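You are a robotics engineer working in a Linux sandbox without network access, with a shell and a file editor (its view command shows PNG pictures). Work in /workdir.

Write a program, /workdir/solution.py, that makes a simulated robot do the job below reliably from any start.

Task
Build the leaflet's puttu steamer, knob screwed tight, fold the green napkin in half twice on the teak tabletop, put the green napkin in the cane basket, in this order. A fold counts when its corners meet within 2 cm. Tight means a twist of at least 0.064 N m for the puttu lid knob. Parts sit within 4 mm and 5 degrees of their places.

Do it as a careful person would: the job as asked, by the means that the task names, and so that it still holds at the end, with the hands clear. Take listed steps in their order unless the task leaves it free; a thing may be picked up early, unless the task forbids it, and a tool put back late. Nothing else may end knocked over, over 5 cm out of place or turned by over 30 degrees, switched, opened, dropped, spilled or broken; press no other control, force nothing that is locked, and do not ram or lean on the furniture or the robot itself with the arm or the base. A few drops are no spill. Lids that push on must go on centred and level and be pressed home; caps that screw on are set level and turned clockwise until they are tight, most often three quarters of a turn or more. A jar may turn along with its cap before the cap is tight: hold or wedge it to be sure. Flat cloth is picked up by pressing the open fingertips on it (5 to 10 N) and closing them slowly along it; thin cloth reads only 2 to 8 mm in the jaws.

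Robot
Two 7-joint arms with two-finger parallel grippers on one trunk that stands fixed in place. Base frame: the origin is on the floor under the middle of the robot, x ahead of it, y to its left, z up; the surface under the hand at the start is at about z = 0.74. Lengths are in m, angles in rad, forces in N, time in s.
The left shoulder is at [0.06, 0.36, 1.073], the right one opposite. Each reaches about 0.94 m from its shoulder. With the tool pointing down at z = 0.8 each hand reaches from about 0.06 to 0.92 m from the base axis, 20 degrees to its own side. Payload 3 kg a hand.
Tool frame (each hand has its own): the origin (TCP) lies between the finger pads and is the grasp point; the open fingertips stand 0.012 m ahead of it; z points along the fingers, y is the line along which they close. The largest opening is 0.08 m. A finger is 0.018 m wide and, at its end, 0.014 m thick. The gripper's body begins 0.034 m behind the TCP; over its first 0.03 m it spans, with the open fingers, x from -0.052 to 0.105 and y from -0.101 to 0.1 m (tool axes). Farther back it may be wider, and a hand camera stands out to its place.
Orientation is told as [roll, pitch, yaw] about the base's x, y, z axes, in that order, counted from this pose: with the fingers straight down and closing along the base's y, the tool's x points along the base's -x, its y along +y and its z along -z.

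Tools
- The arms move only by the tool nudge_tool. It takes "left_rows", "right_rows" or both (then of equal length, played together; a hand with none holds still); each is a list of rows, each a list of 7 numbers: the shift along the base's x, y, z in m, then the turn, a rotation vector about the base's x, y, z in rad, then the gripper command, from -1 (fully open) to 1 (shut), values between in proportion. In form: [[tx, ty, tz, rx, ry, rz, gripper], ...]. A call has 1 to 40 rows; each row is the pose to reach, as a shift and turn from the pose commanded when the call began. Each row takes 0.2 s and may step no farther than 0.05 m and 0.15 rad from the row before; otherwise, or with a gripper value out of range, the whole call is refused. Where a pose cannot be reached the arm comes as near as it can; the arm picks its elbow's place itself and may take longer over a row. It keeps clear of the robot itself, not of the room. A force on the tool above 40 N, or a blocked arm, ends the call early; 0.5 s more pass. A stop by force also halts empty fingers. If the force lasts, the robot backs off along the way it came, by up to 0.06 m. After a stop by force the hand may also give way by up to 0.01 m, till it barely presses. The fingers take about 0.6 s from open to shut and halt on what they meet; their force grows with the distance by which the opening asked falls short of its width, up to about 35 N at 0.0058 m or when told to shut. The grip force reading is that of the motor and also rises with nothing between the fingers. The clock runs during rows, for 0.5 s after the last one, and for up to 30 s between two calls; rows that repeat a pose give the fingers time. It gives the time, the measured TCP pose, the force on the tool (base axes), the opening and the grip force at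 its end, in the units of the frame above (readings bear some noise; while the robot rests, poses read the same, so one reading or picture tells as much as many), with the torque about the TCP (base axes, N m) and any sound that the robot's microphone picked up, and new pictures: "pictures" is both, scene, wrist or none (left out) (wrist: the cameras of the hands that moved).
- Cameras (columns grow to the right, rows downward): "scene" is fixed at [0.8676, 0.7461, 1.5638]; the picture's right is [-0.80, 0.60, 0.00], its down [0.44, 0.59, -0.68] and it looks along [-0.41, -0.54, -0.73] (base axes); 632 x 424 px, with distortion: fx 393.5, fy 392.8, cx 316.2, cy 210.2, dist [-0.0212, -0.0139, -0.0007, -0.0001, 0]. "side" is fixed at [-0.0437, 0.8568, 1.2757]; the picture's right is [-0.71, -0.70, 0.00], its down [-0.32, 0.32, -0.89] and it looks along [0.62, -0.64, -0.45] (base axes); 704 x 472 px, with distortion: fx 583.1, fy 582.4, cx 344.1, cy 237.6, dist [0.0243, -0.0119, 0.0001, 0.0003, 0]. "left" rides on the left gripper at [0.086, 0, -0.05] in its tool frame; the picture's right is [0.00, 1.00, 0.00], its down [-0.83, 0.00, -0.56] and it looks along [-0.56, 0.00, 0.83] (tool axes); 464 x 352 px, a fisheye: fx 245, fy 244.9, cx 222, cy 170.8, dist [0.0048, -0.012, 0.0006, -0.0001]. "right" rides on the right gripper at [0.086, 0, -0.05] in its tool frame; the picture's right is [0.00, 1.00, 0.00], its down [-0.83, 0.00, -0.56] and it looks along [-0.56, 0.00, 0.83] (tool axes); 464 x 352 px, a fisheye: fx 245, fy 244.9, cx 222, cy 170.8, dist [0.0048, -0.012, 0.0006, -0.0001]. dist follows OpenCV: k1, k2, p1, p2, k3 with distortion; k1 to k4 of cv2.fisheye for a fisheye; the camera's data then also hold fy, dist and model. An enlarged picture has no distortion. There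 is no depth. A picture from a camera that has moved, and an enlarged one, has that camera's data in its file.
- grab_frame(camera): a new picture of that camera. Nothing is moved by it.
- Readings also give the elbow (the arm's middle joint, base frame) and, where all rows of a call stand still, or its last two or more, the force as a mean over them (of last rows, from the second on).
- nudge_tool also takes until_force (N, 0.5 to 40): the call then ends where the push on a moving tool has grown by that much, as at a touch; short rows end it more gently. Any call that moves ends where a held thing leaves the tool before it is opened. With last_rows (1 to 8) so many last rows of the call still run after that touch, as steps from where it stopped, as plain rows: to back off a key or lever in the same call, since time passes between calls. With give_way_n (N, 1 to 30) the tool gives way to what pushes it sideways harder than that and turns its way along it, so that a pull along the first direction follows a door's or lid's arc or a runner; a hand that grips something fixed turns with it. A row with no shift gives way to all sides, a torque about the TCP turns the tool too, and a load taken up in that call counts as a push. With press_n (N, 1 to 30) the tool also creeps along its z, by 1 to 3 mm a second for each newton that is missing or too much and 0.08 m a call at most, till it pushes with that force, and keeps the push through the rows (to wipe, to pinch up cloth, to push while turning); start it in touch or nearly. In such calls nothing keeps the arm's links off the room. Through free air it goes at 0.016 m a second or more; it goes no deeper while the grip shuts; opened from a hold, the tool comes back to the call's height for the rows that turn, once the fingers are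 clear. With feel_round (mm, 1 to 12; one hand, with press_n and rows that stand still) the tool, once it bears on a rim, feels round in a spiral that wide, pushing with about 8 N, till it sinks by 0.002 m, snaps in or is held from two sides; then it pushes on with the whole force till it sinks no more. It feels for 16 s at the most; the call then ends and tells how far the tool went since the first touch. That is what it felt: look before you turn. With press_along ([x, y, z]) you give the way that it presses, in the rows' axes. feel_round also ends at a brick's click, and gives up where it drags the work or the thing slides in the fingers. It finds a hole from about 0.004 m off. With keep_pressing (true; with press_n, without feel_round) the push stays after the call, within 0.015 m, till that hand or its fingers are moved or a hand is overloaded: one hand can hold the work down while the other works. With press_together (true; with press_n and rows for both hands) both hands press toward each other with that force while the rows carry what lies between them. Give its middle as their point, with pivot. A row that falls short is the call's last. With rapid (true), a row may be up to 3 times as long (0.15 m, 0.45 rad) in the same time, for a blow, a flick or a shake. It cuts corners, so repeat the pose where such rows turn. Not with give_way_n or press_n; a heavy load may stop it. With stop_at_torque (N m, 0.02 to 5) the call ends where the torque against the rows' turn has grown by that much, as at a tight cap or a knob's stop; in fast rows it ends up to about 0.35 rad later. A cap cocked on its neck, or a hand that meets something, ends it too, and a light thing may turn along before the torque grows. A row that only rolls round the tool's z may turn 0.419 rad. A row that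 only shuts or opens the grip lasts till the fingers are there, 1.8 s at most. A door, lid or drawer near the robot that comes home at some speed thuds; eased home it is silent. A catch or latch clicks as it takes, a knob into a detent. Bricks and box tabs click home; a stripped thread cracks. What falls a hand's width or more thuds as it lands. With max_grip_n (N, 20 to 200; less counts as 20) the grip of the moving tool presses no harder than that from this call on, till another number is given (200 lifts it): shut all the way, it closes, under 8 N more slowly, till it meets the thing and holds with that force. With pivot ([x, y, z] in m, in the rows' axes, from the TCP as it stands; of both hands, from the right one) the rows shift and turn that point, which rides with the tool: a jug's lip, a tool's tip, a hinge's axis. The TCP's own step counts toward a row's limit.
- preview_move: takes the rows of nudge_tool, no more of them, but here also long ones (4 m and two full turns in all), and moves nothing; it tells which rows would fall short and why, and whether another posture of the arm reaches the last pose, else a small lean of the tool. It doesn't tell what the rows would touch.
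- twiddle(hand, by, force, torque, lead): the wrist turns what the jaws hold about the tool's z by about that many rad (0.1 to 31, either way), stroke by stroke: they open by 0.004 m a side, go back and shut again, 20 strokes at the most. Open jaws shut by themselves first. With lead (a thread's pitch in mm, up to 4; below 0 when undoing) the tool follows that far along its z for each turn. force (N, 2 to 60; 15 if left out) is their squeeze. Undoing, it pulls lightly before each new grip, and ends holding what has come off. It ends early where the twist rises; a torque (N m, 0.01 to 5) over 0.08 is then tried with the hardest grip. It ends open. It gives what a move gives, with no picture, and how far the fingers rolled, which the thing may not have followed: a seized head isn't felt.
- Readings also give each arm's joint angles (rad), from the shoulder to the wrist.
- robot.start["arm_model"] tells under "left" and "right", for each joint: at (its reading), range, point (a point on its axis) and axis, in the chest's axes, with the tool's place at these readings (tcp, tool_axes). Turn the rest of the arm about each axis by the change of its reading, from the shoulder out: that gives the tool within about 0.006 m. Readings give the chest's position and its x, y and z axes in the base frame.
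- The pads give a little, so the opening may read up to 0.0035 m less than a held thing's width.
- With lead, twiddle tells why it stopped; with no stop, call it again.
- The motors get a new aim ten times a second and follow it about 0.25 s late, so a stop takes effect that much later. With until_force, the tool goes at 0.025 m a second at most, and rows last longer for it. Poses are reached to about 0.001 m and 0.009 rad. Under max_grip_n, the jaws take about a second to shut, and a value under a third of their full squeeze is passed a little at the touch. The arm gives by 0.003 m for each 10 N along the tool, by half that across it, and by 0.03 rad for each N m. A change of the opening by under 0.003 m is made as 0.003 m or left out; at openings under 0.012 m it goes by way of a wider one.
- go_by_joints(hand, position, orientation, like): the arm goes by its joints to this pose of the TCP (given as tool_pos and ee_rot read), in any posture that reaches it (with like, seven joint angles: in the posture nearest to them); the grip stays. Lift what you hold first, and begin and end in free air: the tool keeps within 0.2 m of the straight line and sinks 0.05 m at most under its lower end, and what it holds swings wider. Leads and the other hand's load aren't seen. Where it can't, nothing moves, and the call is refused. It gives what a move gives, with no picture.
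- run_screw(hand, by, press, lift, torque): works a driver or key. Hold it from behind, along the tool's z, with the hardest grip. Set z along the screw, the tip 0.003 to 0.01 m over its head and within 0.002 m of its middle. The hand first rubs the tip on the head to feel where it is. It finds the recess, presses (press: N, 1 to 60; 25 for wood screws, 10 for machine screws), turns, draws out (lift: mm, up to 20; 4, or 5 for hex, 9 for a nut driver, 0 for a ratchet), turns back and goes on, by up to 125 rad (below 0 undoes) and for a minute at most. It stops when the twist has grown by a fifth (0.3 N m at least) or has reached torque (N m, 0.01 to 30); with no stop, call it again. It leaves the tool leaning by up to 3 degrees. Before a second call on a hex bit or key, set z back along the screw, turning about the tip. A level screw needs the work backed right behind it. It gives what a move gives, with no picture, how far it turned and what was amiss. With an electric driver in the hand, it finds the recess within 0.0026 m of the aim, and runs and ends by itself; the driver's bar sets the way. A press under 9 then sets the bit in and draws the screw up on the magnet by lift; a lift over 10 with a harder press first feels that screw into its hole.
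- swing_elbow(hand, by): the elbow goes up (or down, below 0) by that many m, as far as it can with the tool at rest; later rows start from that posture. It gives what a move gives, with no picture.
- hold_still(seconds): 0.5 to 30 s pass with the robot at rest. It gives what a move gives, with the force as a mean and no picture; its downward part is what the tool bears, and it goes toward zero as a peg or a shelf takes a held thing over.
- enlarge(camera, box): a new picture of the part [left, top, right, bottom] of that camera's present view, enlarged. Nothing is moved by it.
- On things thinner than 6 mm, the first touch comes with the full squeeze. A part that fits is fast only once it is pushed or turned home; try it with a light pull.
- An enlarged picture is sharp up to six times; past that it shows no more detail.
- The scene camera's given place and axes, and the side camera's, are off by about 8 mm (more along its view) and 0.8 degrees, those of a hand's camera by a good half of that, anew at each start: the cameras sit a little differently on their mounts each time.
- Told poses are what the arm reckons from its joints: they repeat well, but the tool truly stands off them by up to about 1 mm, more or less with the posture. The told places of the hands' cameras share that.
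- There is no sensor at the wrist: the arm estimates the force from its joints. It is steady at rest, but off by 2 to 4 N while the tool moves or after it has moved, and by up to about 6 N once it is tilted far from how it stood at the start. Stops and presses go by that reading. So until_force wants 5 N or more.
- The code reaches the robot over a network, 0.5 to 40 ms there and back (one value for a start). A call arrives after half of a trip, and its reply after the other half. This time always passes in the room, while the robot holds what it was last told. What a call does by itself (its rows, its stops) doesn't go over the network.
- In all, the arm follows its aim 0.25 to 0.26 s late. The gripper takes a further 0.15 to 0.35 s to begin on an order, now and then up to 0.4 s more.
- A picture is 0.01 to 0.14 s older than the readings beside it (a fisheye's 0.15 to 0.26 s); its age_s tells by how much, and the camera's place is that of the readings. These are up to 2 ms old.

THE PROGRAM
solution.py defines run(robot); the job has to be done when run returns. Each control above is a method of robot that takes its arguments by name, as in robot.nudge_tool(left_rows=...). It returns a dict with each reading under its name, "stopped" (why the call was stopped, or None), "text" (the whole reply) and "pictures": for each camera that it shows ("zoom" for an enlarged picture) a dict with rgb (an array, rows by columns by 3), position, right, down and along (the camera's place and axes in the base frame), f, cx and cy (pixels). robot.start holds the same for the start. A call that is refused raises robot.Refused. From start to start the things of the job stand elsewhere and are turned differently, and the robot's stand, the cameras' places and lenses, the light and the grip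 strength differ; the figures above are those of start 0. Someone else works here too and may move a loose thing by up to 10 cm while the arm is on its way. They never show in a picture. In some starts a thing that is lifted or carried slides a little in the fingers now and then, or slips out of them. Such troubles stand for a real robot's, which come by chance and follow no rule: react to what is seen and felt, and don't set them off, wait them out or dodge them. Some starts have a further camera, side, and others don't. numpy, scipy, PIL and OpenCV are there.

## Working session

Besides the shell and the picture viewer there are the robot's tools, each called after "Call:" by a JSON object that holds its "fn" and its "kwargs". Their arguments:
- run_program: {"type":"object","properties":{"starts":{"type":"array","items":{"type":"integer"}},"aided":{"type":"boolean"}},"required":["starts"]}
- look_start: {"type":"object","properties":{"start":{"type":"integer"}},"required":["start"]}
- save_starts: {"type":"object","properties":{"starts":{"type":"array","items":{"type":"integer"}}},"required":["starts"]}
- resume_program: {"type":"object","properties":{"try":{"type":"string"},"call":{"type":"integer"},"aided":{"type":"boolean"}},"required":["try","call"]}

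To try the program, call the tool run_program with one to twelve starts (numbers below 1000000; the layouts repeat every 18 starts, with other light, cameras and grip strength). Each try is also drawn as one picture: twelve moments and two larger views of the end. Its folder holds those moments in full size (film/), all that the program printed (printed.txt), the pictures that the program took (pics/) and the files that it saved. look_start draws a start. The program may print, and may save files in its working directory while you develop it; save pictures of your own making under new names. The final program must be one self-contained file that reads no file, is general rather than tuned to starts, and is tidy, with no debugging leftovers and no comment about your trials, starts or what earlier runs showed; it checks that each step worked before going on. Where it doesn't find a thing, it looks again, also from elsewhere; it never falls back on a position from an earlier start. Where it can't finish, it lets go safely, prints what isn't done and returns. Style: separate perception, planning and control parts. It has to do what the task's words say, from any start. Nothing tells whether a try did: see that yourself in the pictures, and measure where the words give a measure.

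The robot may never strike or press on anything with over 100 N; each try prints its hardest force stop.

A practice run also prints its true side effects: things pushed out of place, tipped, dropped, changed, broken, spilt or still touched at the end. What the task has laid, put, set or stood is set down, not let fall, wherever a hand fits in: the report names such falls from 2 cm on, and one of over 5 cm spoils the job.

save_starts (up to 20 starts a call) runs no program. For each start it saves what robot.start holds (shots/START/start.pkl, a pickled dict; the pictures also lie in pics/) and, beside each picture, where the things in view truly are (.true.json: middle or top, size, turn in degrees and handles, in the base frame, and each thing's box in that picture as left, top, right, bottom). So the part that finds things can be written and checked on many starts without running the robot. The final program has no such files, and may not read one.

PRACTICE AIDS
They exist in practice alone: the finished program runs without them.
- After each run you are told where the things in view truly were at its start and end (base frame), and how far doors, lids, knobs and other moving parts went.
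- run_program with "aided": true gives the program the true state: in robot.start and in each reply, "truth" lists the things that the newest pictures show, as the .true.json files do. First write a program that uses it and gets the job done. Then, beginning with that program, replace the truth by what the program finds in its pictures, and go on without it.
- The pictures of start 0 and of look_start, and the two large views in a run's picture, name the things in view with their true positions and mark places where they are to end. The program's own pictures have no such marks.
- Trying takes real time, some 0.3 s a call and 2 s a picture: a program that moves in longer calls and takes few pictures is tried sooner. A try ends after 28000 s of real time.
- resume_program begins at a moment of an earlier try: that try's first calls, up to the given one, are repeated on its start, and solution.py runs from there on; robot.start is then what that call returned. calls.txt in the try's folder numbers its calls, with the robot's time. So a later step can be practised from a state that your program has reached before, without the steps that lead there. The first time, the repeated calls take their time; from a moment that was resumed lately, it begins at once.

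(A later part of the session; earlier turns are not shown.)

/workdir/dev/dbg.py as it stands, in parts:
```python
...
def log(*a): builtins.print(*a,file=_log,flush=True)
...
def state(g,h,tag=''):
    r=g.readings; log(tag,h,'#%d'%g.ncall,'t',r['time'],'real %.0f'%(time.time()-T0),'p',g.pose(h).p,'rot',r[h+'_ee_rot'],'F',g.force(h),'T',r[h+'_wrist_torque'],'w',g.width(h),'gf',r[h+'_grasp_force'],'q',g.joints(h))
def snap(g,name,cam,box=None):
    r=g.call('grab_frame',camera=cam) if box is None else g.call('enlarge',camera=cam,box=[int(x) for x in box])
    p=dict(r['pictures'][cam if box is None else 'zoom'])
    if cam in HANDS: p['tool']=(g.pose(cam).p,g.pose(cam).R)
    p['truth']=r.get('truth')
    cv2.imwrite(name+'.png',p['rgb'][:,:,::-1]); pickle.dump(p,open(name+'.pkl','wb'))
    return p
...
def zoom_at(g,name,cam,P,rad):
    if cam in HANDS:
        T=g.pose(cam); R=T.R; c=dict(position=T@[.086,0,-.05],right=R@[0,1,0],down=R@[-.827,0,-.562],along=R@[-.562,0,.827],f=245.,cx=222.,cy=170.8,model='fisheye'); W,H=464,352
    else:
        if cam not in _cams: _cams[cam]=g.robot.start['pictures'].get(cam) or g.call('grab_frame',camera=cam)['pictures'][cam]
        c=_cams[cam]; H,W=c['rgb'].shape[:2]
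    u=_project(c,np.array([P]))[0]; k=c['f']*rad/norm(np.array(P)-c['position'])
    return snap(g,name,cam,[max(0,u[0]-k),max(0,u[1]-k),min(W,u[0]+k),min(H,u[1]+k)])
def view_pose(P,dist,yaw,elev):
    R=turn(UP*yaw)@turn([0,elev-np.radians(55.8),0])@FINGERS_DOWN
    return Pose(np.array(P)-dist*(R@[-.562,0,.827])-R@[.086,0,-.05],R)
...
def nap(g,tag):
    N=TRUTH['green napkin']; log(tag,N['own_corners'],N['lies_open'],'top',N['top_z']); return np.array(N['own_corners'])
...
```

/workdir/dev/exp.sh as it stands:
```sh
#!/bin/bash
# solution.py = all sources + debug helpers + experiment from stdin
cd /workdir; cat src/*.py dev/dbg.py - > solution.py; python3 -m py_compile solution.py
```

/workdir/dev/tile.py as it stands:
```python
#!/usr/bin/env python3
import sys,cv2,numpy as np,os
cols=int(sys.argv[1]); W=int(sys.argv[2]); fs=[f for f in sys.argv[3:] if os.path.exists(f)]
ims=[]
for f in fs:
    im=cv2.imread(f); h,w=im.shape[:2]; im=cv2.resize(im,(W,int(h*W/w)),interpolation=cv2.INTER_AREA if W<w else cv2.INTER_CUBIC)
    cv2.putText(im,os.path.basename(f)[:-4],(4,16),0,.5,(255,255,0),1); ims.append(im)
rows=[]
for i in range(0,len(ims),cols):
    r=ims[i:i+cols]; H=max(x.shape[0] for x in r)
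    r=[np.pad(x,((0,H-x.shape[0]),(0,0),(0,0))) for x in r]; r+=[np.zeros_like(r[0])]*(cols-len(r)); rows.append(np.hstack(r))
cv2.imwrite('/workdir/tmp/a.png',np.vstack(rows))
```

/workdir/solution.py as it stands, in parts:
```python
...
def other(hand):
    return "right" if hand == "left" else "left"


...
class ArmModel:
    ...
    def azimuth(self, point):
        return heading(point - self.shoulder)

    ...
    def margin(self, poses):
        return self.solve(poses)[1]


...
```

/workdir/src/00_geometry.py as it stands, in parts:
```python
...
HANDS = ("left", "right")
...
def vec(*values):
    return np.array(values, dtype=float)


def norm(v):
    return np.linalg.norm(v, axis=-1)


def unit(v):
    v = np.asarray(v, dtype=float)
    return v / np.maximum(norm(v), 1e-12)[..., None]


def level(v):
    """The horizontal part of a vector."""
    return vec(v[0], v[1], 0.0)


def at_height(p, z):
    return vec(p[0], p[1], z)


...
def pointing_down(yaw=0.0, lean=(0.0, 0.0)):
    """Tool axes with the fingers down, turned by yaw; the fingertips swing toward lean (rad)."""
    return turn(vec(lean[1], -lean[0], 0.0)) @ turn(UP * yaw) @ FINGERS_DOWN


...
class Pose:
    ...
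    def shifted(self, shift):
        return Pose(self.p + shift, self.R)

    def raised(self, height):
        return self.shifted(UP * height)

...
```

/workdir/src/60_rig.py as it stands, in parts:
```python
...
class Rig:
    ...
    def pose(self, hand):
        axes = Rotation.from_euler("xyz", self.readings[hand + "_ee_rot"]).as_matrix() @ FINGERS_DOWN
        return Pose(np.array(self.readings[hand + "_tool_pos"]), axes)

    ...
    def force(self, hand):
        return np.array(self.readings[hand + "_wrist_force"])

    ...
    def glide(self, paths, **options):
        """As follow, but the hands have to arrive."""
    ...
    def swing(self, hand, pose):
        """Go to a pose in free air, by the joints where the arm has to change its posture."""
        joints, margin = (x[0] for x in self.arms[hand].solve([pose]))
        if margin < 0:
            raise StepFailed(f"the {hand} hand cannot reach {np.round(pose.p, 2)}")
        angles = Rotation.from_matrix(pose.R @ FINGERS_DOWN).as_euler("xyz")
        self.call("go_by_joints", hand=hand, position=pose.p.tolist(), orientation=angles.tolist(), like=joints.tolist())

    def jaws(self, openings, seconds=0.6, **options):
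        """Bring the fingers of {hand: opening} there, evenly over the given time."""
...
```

Call:
{"fn": "run_program", "kwargs": {"starts": [4,9,12,16], "aided": true}}

```text
start 4: the program ran to its end; ended at 67 s after 38 calls; force stops 0; side effects: none; picture: runs/009_start4/film.png
truly, at the start (base frame, m): puttu pot middle [0.436, 0.377, 0.799], turned -89.0 degrees; steam nozzle middle [0.293, 0.362, 0.772], turned -133.0 degrees; sieve disc middle [0.595, 0.319, 0.764], turned 137.0 degrees; puttu cup lid middle [0.579, 0.486, 0.77], turned -108.0 degrees; puttu cup middle [0.362, 0.573, 0.781], turned 54.0 degrees; puttu lid knob middle [0.3, 0.446, 0.759], turned 91.0 degrees; green napkin middle [0.431, 0.057, 0.762], its own corners [[0.456, 0.057, 0.741], [0.423, 0.158, 0.741], [0.382, 0.112, 0.771], [0.447, -0.089, 0.741]], 23% lying open; teak tabletop top [0.635, 0.103, 0.74], turned -90.0 degrees; cane basket top [0.417, -0.27, 0.745], turned -77.0 degrees; yellow prep board middle [0.435, 0.437, 0.745], turned -89.0 degrees; puttu steamer leaflet middle [0.785, 0.503, 0.873], turned -97.0 degrees
truly, at the end (base frame, m): puttu pot middle [0.436, 0.377, 0.799], turned -89.0 degrees; steam nozzle middle [0.293, 0.362, 0.772], turned -133.0 degrees; sieve disc middle [0.595, 0.319, 0.764], turned 137.0 degrees; puttu cup lid middle [0.579, 0.486, 0.77], turned -108.0 degrees; puttu cup middle [0.362, 0.573, 0.781], turned 54.0 degrees; puttu lid knob middle [0.3, 0.446, 0.759], turned 91.0 degrees; green napkin middle [0.586, 0.133, 0.746], its own corners [[0.703, -0.051, 0.768], [0.378, 0.023, 0.741], [0.467, 0.224, 0.744], [0.706, 0.199, 0.741]], 63% lying open; teak tabletop top [0.635, 0.103, 0.74], turned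 -90.0 degrees; cane basket top [0.417, -0.27, 0.745], turned -77.0 degrees; cane basket middle [0.417, -0.27, 0.757], turned -77.0 degrees

start 9: the program ran to its end; ended at 75 s after 39 calls; force stops 0; side effects: none; picture: runs/009_start9/film.png
truly, at the start (base frame, m): puttu pot middle [0.572, 0.367, 0.799], turned 49.0 degrees; steam nozzle middle [0.427, 0.366, 0.772], turned 94.0 degrees; sieve disc middle [0.71, 0.441, 0.764], turned 108.0 degrees; puttu cup lid middle [0.626, 0.566, 0.77], turned -162.0 degrees; puttu cup middle [0.486, 0.523, 0.781], turned -176.0 degrees; puttu lid knob middle [0.378, 0.434, 0.759], turned -135.0 degrees; green napkin middle [0.516, 0.071, 0.76], its own corners [[0.542, 0.069, 0.741], [0.518, 0.167, 0.741], [0.463, 0.123, 0.759], [0.549, -0.071, 0.741]], 21% lying open; teak tabletop top [0.735, 0.103, 0.74], turned -90.0 degrees; cane basket top [0.532, -0.24, 0.745], turned -88.0 degrees; cane basket middle [0.532, -0.24, 0.757], turned -88.0 degrees; yellow prep board middle [0.546, 0.455, 0.745], turned -86.0 degrees
truly, at the end (base frame, m): puttu pot middle [0.572, 0.367, 0.799], turned 49.0 degrees; steam nozzle middle [0.427, 0.366, 0.772], turned 94.0 degrees; sieve disc middle [0.71, 0.441, 0.764], turned 108.0 degrees; puttu cup lid middle [0.626, 0.566, 0.77], turned -162.0 degrees; puttu cup middle [0.486, 0.523, 0.781], turned -176.0 degrees; puttu lid knob middle [0.378, 0.434, 0.759], turned -135.0 degrees; green napkin middle [0.623, 0.259, 0.754], its own corners [[0.583, 0.272, 0.741], [0.487, 0.218, 0.743], [0.657, 0.255, 0.741], [0.848, 0.257, 0.759]], 32% lying open; teak tabletop top [0.735, 0.103, 0.74], turned -90.0 degrees; cane basket top [0.532, -0.24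, 0.745], turned -88.0 degrees; cane basket middle [0.532, -0.24, 0.757], turned -88.0 degrees

start 12: the program ran to its end; ended at 20 s after 11 calls; force stops 0; side effects: green napkin is still touched; picture: runs/009_start12/film.png
truly, at the start (base frame, m): puttu pot middle [0.471, 0.278, 0.799], turned 174.0 degrees; steam nozzle middle [0.28, 0.29, 0.772], turned -165.0 degrees; sieve disc middle [0.613, 0.263, 0.761], turned -156.0 degrees; puttu cup lid middle [0.592, 0.365, 0.77], turned -89.0 degrees; puttu cup middle [0.4, 0.495, 0.781], turned -113.0 degrees; puttu lid knob middle [0.264, 0.491, 0.754], turned 38.0 degrees; green napkin middle [0.526, 0.031, 0.764], its own corners [[0.553, 0.036, 0.741], [0.48, 0.116, 0.745], [0.478, 0.102, 0.751], [0.563, -0.119, 0.741]], 23% lying open; teak tabletop top [0.635, 0.053, 0.74], turned -90.0 degrees; cane basket top [0.431, -0.327, 0.745], turned -90.0 degrees; yellow prep board middle [0.445, 0.402, 0.745], turned -90.0 degrees; puttu steamer leaflet middle [0.805, 0.445, 0.873], turned -81.0 degrees; cane basket middle [0.431, -0.327, 0.757], turned -90.0 degrees
truly, at the end (base frame, m): puttu pot middle [0.471, 0.278, 0.799], turned 174.0 degrees; steam nozzle middle [0.28, 0.29, 0.772], turned -165.0 degrees; sieve disc middle [0.613, 0.263, 0.761], turned -156.0 degrees; puttu cup lid middle [0.592, 0.365, 0.77], turned -89.0 degrees; puttu cup middle [0.4, 0.495, 0.781], turned -113.0 degrees; puttu lid knob middle [0.264, 0.491, 0.754], turned 38.0 degrees; green napkin middle [0.488, 0.082, 1.032], its own corners [[0.501, 0.139, 0.928], [0.527, 0.022, 0.818], [0.425, 0.057, 0.955], [0.488, 0.029, 1.189]], 10% lying open; teak tabletop top [0.635, 0.053, 0.74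], turned -90.0 degrees; cane basket top [0.431, -0.327, 0.745], turned -90.0 degrees; cane basket middle [0.431, -0.327, 0.757], turned -90.0 degrees

start 16: the program ran to its end; ended at 69 s after 39 calls; force stops 0; side effects: none; picture: runs/009_start16/film.png
truly, at the start (base frame, m): puttu pot middle [0.469, 0.363, 0.799], turned 178.0 degrees; steam nozzle middle [0.337, 0.349, 0.772], turned -133.0 degrees; sieve disc middle [0.649, 0.443, 0.764], turned 110.0 degrees; puttu cup lid middle [0.576, 0.571, 0.77], turned 149.0 degrees; puttu cup middle [0.404, 0.566, 0.781], turned -74.0 degrees; puttu lid knob middle [0.32, 0.468, 0.759], turned -145.0 degrees; green napkin middle [0.502, 0.124, 0.765], its own corners [[0.527, 0.111, 0.741], [0.502, 0.224, 0.741], [0.442, 0.183, 0.774], [0.534, -0.045, 0.743]], 21% lying open; teak tabletop top [0.685, 0.103, 0.74], turned -90.0 degrees; cane basket top [0.502, -0.266, 0.745], turned -87.0 degrees; yellow prep board middle [0.489, 0.456, 0.745], turned -87.0 degrees; puttu steamer leaflet middle [0.822, 0.495, 0.873], turned -87.0 degrees; cane basket middle [0.502, -0.266, 0.757], turned -87.0 degrees
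truly, at the end (base frame, m): puttu pot middle [0.469, 0.363, 0.799], turned 178.0 degrees; steam nozzle middle [0.337, 0.349, 0.772], turned -133.0 degrees; sieve disc middle [0.649, 0.443, 0.764], turned 110.0 degrees; puttu cup lid middle [0.576, 0.571, 0.77], turned 149.0 degrees; puttu cup middle [0.404, 0.566, 0.781], turned -74.0 degrees; puttu lid knob middle [0.32, 0.468, 0.759], turned -145.0 degrees; green napkin middle [0.547, 0.256, 0.753], its own corners [[0.445, 0.281, 0.745], [0.563, 0.249, 0.741], [0.452, 0.176, 0.741], [0.76, 0.237, 0.741]], 35% lying open; teak tabletop top [0.685, 0.103, 0.74], turned -90.0 degrees; cane basket top [0.502, -0.266, 0.745], turned -87.0 degrees; cane basket middle [0.502, -0.266, 0.757], turned -87.0 degrees
```

```bash
cd /workdir/runs; cut -c1-200 009_start4/log.txt; grep -E '^(l1|sep|end|.*Fail)' 009_start{9,12,16}/log.txt | cut -c9-160; ../dev/tile.py 7 230 009_start{4,9,12,16}/{h1,h2,h3,h4,s,l0,l1}.png
```

```text
  #8 t=12.2 nudge_tool stopped in row 1 (left hand): the force on the tool changed by as much as was asked; the commanded pose now lies on the row's line, as far along as the tool got
pinch left #9 t 16.3 real 34 p [ 0.4449 -0.0645  0.7541] rot [0.007, 0.002, -1.464] F [-0.6  1.1  5.9] T [0.06, -0.01, 0.09] w 0.0018 gf 36.2 q [ 0.817  0.634  0.016  2.091 -0.04   0.415 -0.599]
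h0 [[0.556, 0.193, 0.926], [0.521, 0.206, 0.829], [0.47, 0.131, 0.976], [0.509, 0.105, 1.189]] 0.12 top 1.218
yaw 1.4
h1 [[0.433, 0.073, 0.927], [0.503, 0.112, 0.811], [0.515, 0.16, 0.954], [0.479, 0.169, 1.192]] 0.11 top 1.218
h2 [[0.433, 0.073, 0.927], [0.503, 0.108, 0.811], [0.514, 0.158, 0.954], [0.479, 0.169, 1.192]] 0.11 top 1.218
 right #22 t 40.1 real 127 p [0.4382 0.0826 0.936 ] rot [0.003, -1.068, 1.098] F [-0.6 -0.1 -1.6] T [0.31, -0.33, -0.02] w 0.0016 gf 42.9 q [ 0.597  0.204  0.251  2.299  2.658  0.443 -2.868]
h4 [[0.439, 0.084, 0.927], [0.502, 0.11, 0.811], [0.515, 0.158, 0.954], [0.479, 0.169, 1.192]] 0.11 top 1.218
 left #25 t 47.3 real 154 p [0.3644 0.1965 1.1201] rot [-0.002, 0.0, -1.571] F [-0.2 -0.4 -1.1] T [0.08, -0.09, 0.2] w 0.0018 gf 36.3 q [ 0.663 -0.679 -0.145  2.567 -0.094  1.251 -0.991]
 right #25 t 47.3 real 154 p [ 0.3647 -0.0236  1.1198] rot [0.002, -0.004, 1.573] F [0.6 0.1 0.2] T [-0.28, -0.02, -0.08] w 0.0016 gf 42.8 q [ 0.342 -0.354  0.443  2.283  0.166  1.187 -0.874]
sep 0.24 0.23929999999999998 [-0.9 -1.5 -1.1] [0.8 1.2 1.2] 0.0018 0.0016
sep 0.255 0.2557 [-2.3 -1.8  0.2] [1.1 1.3 0.1] 0.0018 0.0016
sep 0.27 0.2697 [-1.3 -3.6  1. ] [0.1 2.8 0.2] 0.0018 0.0016
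sep 0.285 0.28300000000000003 [-1.4 -4.8  2. ] [1.6 6.5 0.3] 0.0018 0.0016
sep 0.3 0.2973 [-0.4 -8.8  1.4] [0.3 9.7 0.2] 0.0018 0.0016
s [[0.365, -0.071, 1.115], [0.367, 0.007, 0.794], [0.351, 0.214, 0.863], [0.405, 0.221, 1.083]] 0.11 top 1.13
l0 [[0.696, -0.065, 0.761], [0.379, 0.023, 0.741], [0.468, 0.224, 0.744], [0.714, 0.212, 0.74]] 0.64 top 0.776
l1 [[0.703, -0.051, 0.768], [0.378, 0.023, 0.741], [0.467, 0.224, 0.744], [0.706, 0.199, 0.741]] 0.63 top 0.778
end real 227
t9/log.txt:sep 0.24 0.2399 [ 0.  -0.9  0.3] [ 0.7  0.  -0.1] 0.0016 0.0
t9/log.txt:sep 0.255 0.2549 [ 1.   0.4 -0.6] [ 0.  -1.7 -0.1] 0.0016 0.0
t9/log.txt:sep 0.27 0.2707 [ 0.3 -0.1 -0.9] [-2.5 -0.4  0.2] 0.0016 0.0
t9/log.txt:sep 0.285 0.2843 [ 1.6 -0.7 -1. ] [ 0.3  1.2 -0.3] 0.0016 0.0
t9/log.txt:sep 0.3 0.3 [-0.7 -0.9 -0.4] [ 0.5 -0.5  2.6] 0.0016 0.0
t9/log.txt:sep 0.315 0.315 [ 0.4  0.2 -1. ] [-0.1 -0.8  1.2] 0.0016 0.0
t9/log.txt:sep 0.32999999999999996 0.3297 [0.  0.7 0. ] [-1.2 -0.6  0.1] 0.0016 0.0
t9/log.txt:sep 0.345 0.346 [ 0.9 -1.2 -0.4] [ 0.  -1.5 -1.7] 0.0016 0.0
t9/log.txt:l1 [[0.583, 0.272, 0.741], [0.487, 0.218, 0.743], [0.657, 0.255, 0.741], [0.848, 0.257, 0.759]] 0.32 top 0.789
t9/log.txt:end real 268
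t12/log.txt:    raise StepFailed(f"the {hand} hand cannot reach {np.round(pose.p, 2)}")
t12/log.txt:<run_path>.StepFailed: the right hand cannot reach [ 0.37 -0.19  1.  ]
t12/log.txt:end real 55
t16/log.txt:sep 0.24 0.2392 [ 0.3 -0.7 -0.5] [-0.1  1.4 -0.6] 0.0021 0.0
t16/log.txt:sep 0.255 0.2552 [ 0.2 -0.2  0.3] [-0.3  1.  -0.1] 0.0021 0.0
t16/log.txt:sep 0.27 0.2704 [-0.7 -0.2 -0.4] [-0.7  0.6  1.4] 0.0021 0.0
t16/log.txt:sep 0.285 0.2846 [-0.1 -0.4 -0.2] [-1.8 -0.3 -0.4] 0.0021 0.0
t16/log.txt:sep 0.3 0.3002 [-1.3 -0.5 -0.9] [-0.9  1.2 -0.2] 0.0021 0.0
t16/log.txt:sep 0.315 0.3147 [ 0.  -0.5 -0.6] [-0.3  1.2 -2.5] 0.0021 0.0
t16/log.txt:sep 0.32999999999999996 0.32989999999999997 [-1.2  0.2 -1.1] [-2.3  0.1 -0.3] 0.0021 0.0
t16/log.txt:sep 0.345 0.34500000000000003 [-0.6  0.1 -1.3] [-1.5  1.3 -0.4] 0.0021 0.0
t16/log.txt:l1 [[0.445, 0.281, 0.745], [0.563, 0.249, 0.741], [0.452, 0.176, 0.741], [0.76, 0.237, 0.741]] 0.35 top 0.795
t16/log.txt:end real 196
```

View /workdir/tmp/a.png

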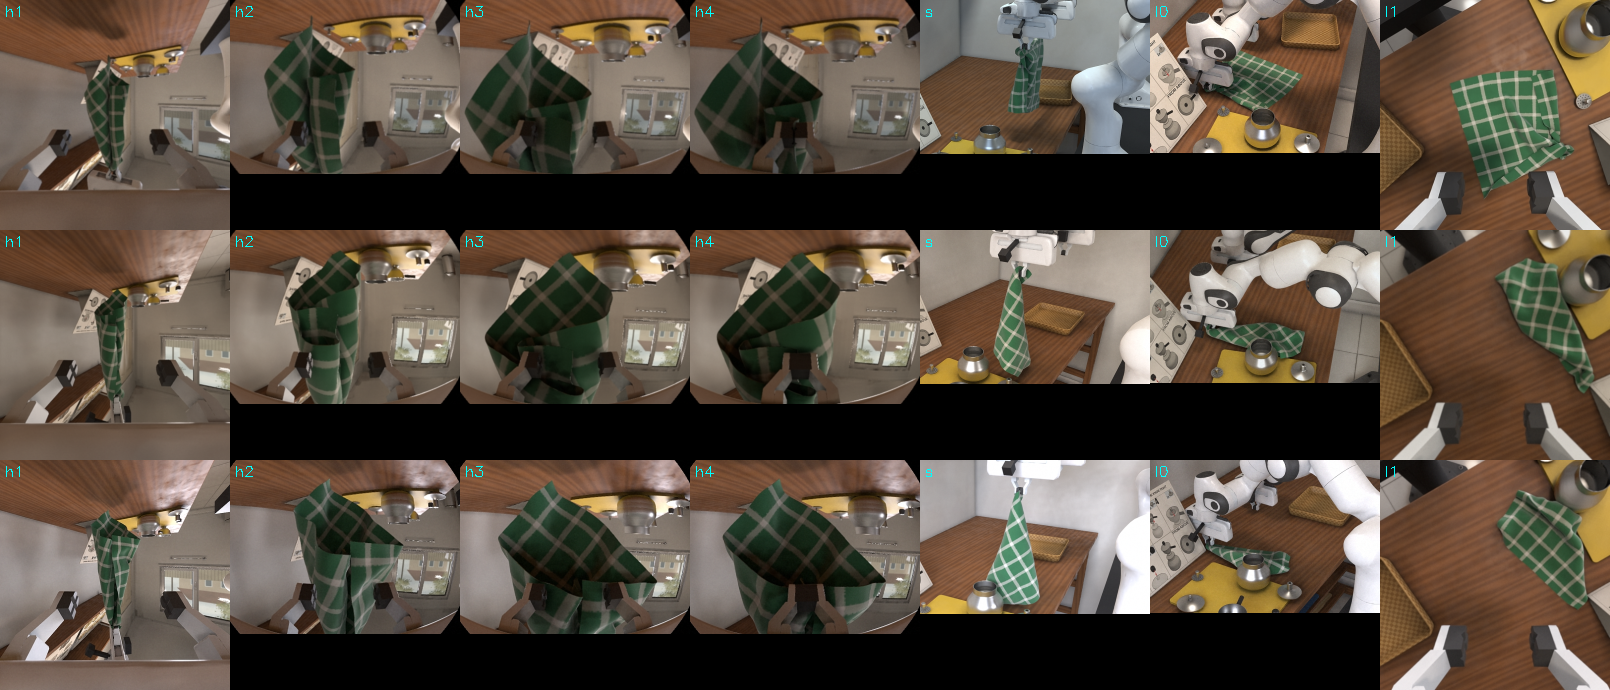

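```bash
cd /workdir
cat >> dev/dbg.py <<'EOF'
def pinch2(g,poses,w=.05,press=7,secs=1.4):
    for h in poses: g.opening[h]=w
    g.glide({h:[Pose(at_height(q.p,.84),q.R)] for h,q in poses.items()})
    g.glide({h:[Pose(at_height(q.p,.757),q.R)] for h,q in poses.items()},speed=.12)
    g.jaws({h:w for h in poses},.8,press_n=press)
    g.jaws({h:0. for h in poses},secs,press_n=press)
    for h in poses: state(g,h,'pinch')
def stretch(g,limit,tension=5):
    a,b=g.pose('left'),g.pose('right'); d=unit(level(a.p-b.p)); f0=None
    while norm(g.pose('left').p-g.pose('right').p)<limit:
        g.glide({'left':[g.pose('left').shifted(d*.005)],'right':[g.pose('right').shifted(-d*.005)]},rest=1)
        f=(g.force('right')-g.force('left'))@d/2
        if f0 is None: f0=f
        log('sep %.3f f %.1f'%(norm(g.pose('left').p-g.pose('right').p),f))
        if f-f0>tension: break
    return norm(g.pose('left').p-g.pose('right').p)
PARK={'left':Pose(vec(.4,.55,1.1),pointing_down(0)),'right':Pose(vec(.4,-.35,1.1),pointing_down(0))}
def top(g,name,P,rad=.23):
    g.swing('left',PARK['left']); g.swing('right',view_pose(at_height(P,.74),.45,.6,1.45)); zoom_at(g,name,'right',at_height(P,.74),rad); return nap(g,name)
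EOF
dev/exp.sh <<'EOF'
@guarded
def run(g):
    X0,Y=.245,.085
    c=top(g,'t0',[.55,Y]); g.swing('right',Pose(vec(.38,-.1,.95),pointing_down(np.pi/2))); g.swing('left',Pose(vec(.45,.25,.95),pointing_down(-np.pi/2)))
    pinch2(g,{'left':Pose(c[2]+vec(.012,-.014,0),pointing_down(-np.pi/2)),'right':Pose(c[1]+vec(.012,.014,0),pointing_down(np.pi/2))})
    snap(g,'pl','left'); snap(g,'pr','right'); nap(g,'p')
    Rl,Rr=pointing_down(-np.pi/2),pointing_down(np.pi/2)
    def both(path,s,**k): g.glide({'left':[Pose(vec(u,Y+s/2,z),Rl) for u,z in path],'right':[Pose(vec(u,Y-s/2,z),Rr) for u,z in path]},**k)
    both([(.45,.9),(.62,1.12)],.24)
    s=stretch(g,.34,4)-.015
    zoom_at(g,'s','side',[.62,Y,.95],.3); nap(g,'s')
    both([(.68,1.1),(.63,1.04),(.45,.86),(.35,.78),(.31,.762)],s,speed=.15)
    snap(g,'ll','left'); snap(g,'lr','right'); nap(g,'l')
    g.jaws({'left':.04,'right':.04})
    snap(g,'ol','left'); snap(g,'or','right'); nap(g,'o')
    g.glide({h:[g.pose(h).raised(.2)] for h in HANDS})
    top(g,'t1',[.48,Y])
EOF
```

```text
(no output)
```

Call:
{"fn": "resume_program", "kwargs": {"try": "009_start4", "call": 38, "aided": true}}

```text
start 4: the program ran to its end; ended at 69 s after 1 calls; force stops 0; side effects: none; picture: runs/010_start4/film.png
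truly, at the start (base frame, m): puttu pot middle [0.436, 0.377, 0.799], turned -89.0 degrees; steam nozzle middle [0.293, 0.362, 0.772], turned -133.0 degrees; sieve disc middle [0.595, 0.319, 0.764], turned 137.0 degrees; puttu cup lid middle [0.579, 0.486, 0.77], turned -108.0 degrees; puttu cup middle [0.362, 0.573, 0.781], turned 54.0 degrees; puttu lid knob middle [0.3, 0.446, 0.759], turned 91.0 degrees; green napkin middle [0.431, 0.057, 0.762], its own corners [[0.456, 0.057, 0.741], [0.423, 0.158, 0.741], [0.382, 0.112, 0.771], [0.447, -0.089, 0.741]], 23% lying open; teak tabletop top [0.635, 0.103, 0.74], turned -90.0 degrees; cane basket top [0.417, -0.27, 0.745], turned -77.0 degrees; yellow prep board middle [0.435, 0.437, 0.745], turned -89.0 degrees; puttu steamer leaflet middle [0.785, 0.503, 0.873], turned -97.0 degrees
truly, at the end (base frame, m): puttu pot middle [0.436, 0.377, 0.799], turned -89.0 degrees; steam nozzle middle [0.293, 0.362, 0.772], turned -133.0 degrees; sieve disc middle [0.595, 0.319, 0.764], turned 137.0 degrees; puttu cup lid middle [0.579, 0.486, 0.77], turned -108.0 degrees; puttu cup middle [0.362, 0.573, 0.781], turned 54.0 degrees; puttu lid knob middle [0.3, 0.446, 0.759], turned 91.0 degrees; green napkin middle [0.586, 0.133, 0.746], its own corners [[0.703, -0.051, 0.768], [0.378, 0.023, 0.741], [0.467, 0.224, 0.744], [0.706, 0.199, 0.741]], 63% lying open; teak tabletop top [0.635, 0.103, 0.74], turned -90.0 degrees; cane basket top [0.417, -0.27, 0.745], turned -77.0 degrees; cane basket middle [0.417, -0.27, 0.757], turned -77.0 degrees; yellow prep board middle [0.435, 0.437, 0.745], turned -89.0 degrees
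```

```bash
cd /workdir/runs; d=$(ls -d 010*); cut -c1-200 $d/log.txt; ../dev/tile.py 3 464 $d/{pl,pr,s,ll,lr,t0,ol,or,t1}.png
```

```text
Traceback (most recent call last):
  File "solution.py", line 329, in run
    try: f(g)
         ~^^^
  File "solution.py", line 359, in run
    c=top(g,'t0',[.55,Y]); g.swing('right',Pose(vec(.38,-.1,.95),pointing_down(np.pi/2))); g.swing('left',Pose(vec(.45,.25,.95),pointing_down(-np.pi/2)))
  File "solution.py", line 355, in top
    g.swing('left',PARK['left']); g.swing('right',view_pose(at_height(P,.74),.45,.6,1.45)); zoom_at(g,name,'right',at_height(P,.74),rad); return nap(g,name)
                                  ~~~~~~~^^^^^^^^^^^^^^^^^^^^^^^^^^^^^^^^^^^^^^^^^^^^^^^^^
  File "solution.py", line 263, in swing
    raise StepFailed(f"the {hand} hand cannot reach {np.round(pose.p, 2)}")
<run_path>.StepFailed: the right hand cannot reach [0.55 0.08 1.1 ]

end real 379Traceback (most recent call last):
  File "/workdir/runs/../dev/tile.py", line 12, in <module>
    cv2.imwrite('/workdir/tmp/a.png',np.vstack(rows))
                                     ~~~~~~~~~^^^^^^
    return _nx.concatenate(arrs, 0, dtype=dtype, casting=casting)
           ~~~~~~~~~~~~~~~^^^^^^^^^^^^^^^^^^^^^^^^^^^^^^^^^^^^^^^
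ValueError: need at least one array to concatenate
```

View /workdir/tmp/a.png

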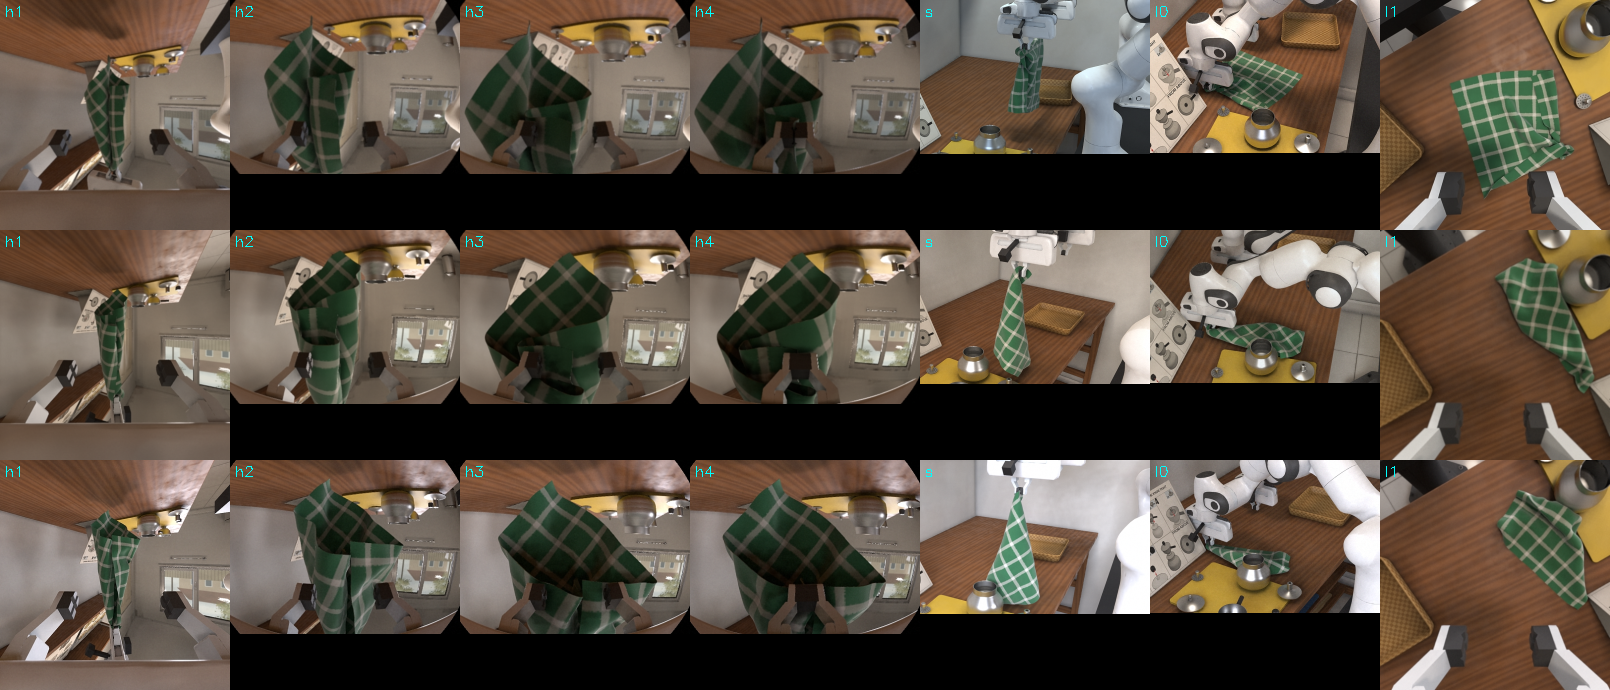

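```bash
cd /workdir; sed -i "s/^ims=\[\]/ims=[]; cv2.imwrite('\/workdir\/tmp\/a.png',np.zeros((8,8,3),np.uint8))\nif not fs: sys.exit('no files')/" dev/tile.py; cat >> dev/dbg.py <<'EOF'
def best_view(g,h,P,dist,elev):
    A=g.arms[h]; az=A.azimuth(P)
    c=[view_pose(P,dist,az+A.handed*y,elev) for y in np.arange(-1,3.3,.4)]; m=A.margin(c)
    return c[int(np.argmax(np.minimum(m,.3)-.01*np.arange(len(c))))]
def top(g,name,P,rad=.23,h='left'):
    P=at_height(P,.74); g.swing(other(h),PARK[other(h)]); g.swing(h,best_view(g,h,P,.42,1.4)); zoom_at(g,name,h,P,rad); return nap(g,name)
EOF
sed -n '/^@guarded/,$p' solution.py | sed "s/c=top(g,'t0',\[.55,Y\]); g.swing('right',\(.*\)); g.swing('left',\(.*\))$/c=top(g,'t0',[.55,Y]); g.swing('left',\2); g.swing('right',\1)/" > tmp/e.py; grep t0 tmp/e.py; dev/exp.sh < tmp/e.py
```

```text
    c=top(g,'t0',[.55,Y]); g.swing('left',Pose(vec(.45,.25,.95),pointing_down(-np.pi/2))); g.swing('right',Pose(vec(.38,-.1,.95),pointing_down(np.pi/2)))
```

Call:
{"fn": "resume_program", "kwargs": {"try": "009_start4", "call": 38, "aided": true}}

```text
start 4: the program ran to its end; ended at 91 s after 12 calls; force stops 0; side effects: green napkin is still touched; picture: runs/011_start4/film.png
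truly, at the start (base frame, m): puttu pot middle [0.436, 0.377, 0.799], turned -89.0 degrees; steam nozzle middle [0.293, 0.362, 0.772], turned -133.0 degrees; sieve disc middle [0.595, 0.319, 0.764], turned 137.0 degrees; puttu cup lid middle [0.579, 0.486, 0.77], turned -108.0 degrees; puttu cup middle [0.362, 0.573, 0.781], turned 54.0 degrees; puttu lid knob middle [0.3, 0.446, 0.759], turned 91.0 degrees; green napkin middle [0.431, 0.057, 0.762], its own corners [[0.456, 0.057, 0.741], [0.423, 0.158, 0.741], [0.382, 0.112, 0.771], [0.447, -0.089, 0.741]], 23% lying open; teak tabletop top [0.635, 0.103, 0.74], turned -90.0 degrees; cane basket top [0.417, -0.27, 0.745], turned -77.0 degrees; yellow prep board middle [0.435, 0.437, 0.745], turned -89.0 degrees; puttu steamer leaflet middle [0.785, 0.503, 0.873], turned -97.0 degrees
truly, at the end (base frame, m): puttu pot middle [0.436, 0.377, 0.799], turned -89.0 degrees; steam nozzle middle [0.293, 0.362, 0.772], turned -133.0 degrees; sieve disc middle [0.595, 0.319, 0.764], turned 137.0 degrees; puttu cup lid middle [0.579, 0.486, 0.77], turned -108.0 degrees; puttu cup middle [0.362, 0.573, 0.781], turned 54.0 degrees; puttu lid knob middle [0.3, 0.446, 0.759], turned 91.0 degrees; green napkin middle [0.64, 0.125, 0.967], its own corners [[0.652, 0.004, 0.794], [0.614, -0.021, 1.106], [0.627, 0.272, 1.008], [0.63, 0.187, 0.788]], 15% lying open; teak tabletop top [0.635, 0.103, 0.74], turned -90.0 degrees; cane basket top [0.417, -0.27, 0.745], turned -77.0 degrees
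```

```bash
cd /workdir/runs; d=$(ls -d 011*); cut -c1-200 $d/log.txt; ../dev/tile.py 3 464 $d/{pl,pr,s,ll,lr,t0,ol,or,t1}.png
```

```text
t0 [[0.703, -0.051, 0.768], [0.378, 0.023, 0.741], [0.467, 0.224, 0.744], [0.706, 0.199, 0.741]] 0.63 top 0.778
pinch left #9 t 88.4 real 91 p [0.4785 0.2096 0.7536] rot [0.01, 0.0, -1.576] F [-1.8 -1.8  4.7] T [0.18, -0.23, -0.04] w 0.0019 gf 43.1 q [ 0.349  0.438 -0.003  2.534 -0.005  0.161 -1.225]
pinch right #9 t 88.4 real 91 p [0.3906 0.0383 0.753 ] rot [-0.002, -0.005, 1.576] F [-0.4  1.   6.1] T [-0.22, -0.34, 0.08] w 0.0019 gf 39.1 q [ 0.78   0.546  0.079  2.29  -0.127  0.304 -0.607]
p [[0.681, -0.065, 0.762], [0.391, 0.036, 0.742], [0.471, 0.217, 0.767], [0.699, 0.219, 0.741]] 0.59 top 0.791
Traceback (most recent call last):
  File "solution.py", line 329, in run
    try: f(g)
         ~^^^
  File "solution.py", line 370, in run
    both([(.45,.9),(.62,1.12)],.24)
    ~~~~^^^^^^^^^^^^^^^^^^^^^^^^^^^
  File "solution.py", line 369, in both
    def both(path,s,**k): g.glide({'left':[Pose(vec(u,Y+s/2,z),Rl) for u,z in path],'right':[Pose(vec(u,Y-s/2,z),Rr) for u,z in path]},**k)
                          ~~~~~~~^^^^^^^^^^^^^^^^^^^^^^^^^^^^^^^^^^^^^^^^^^^^^^^^^^^^^^^^^^^^^^^^^^^^^^^^^^^^^^^^^^^^^^^^^^^^^^^^^^^^^^^^^^
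  File "solution.py", line 253, in glide
    raise StepFailed(f"the {hand} hand did not get to its place ({reply['stopped'] or 'out of reach'})")
<run_path>.StepFailed: the left hand did not get to its place (out of reach)

end real 123
```

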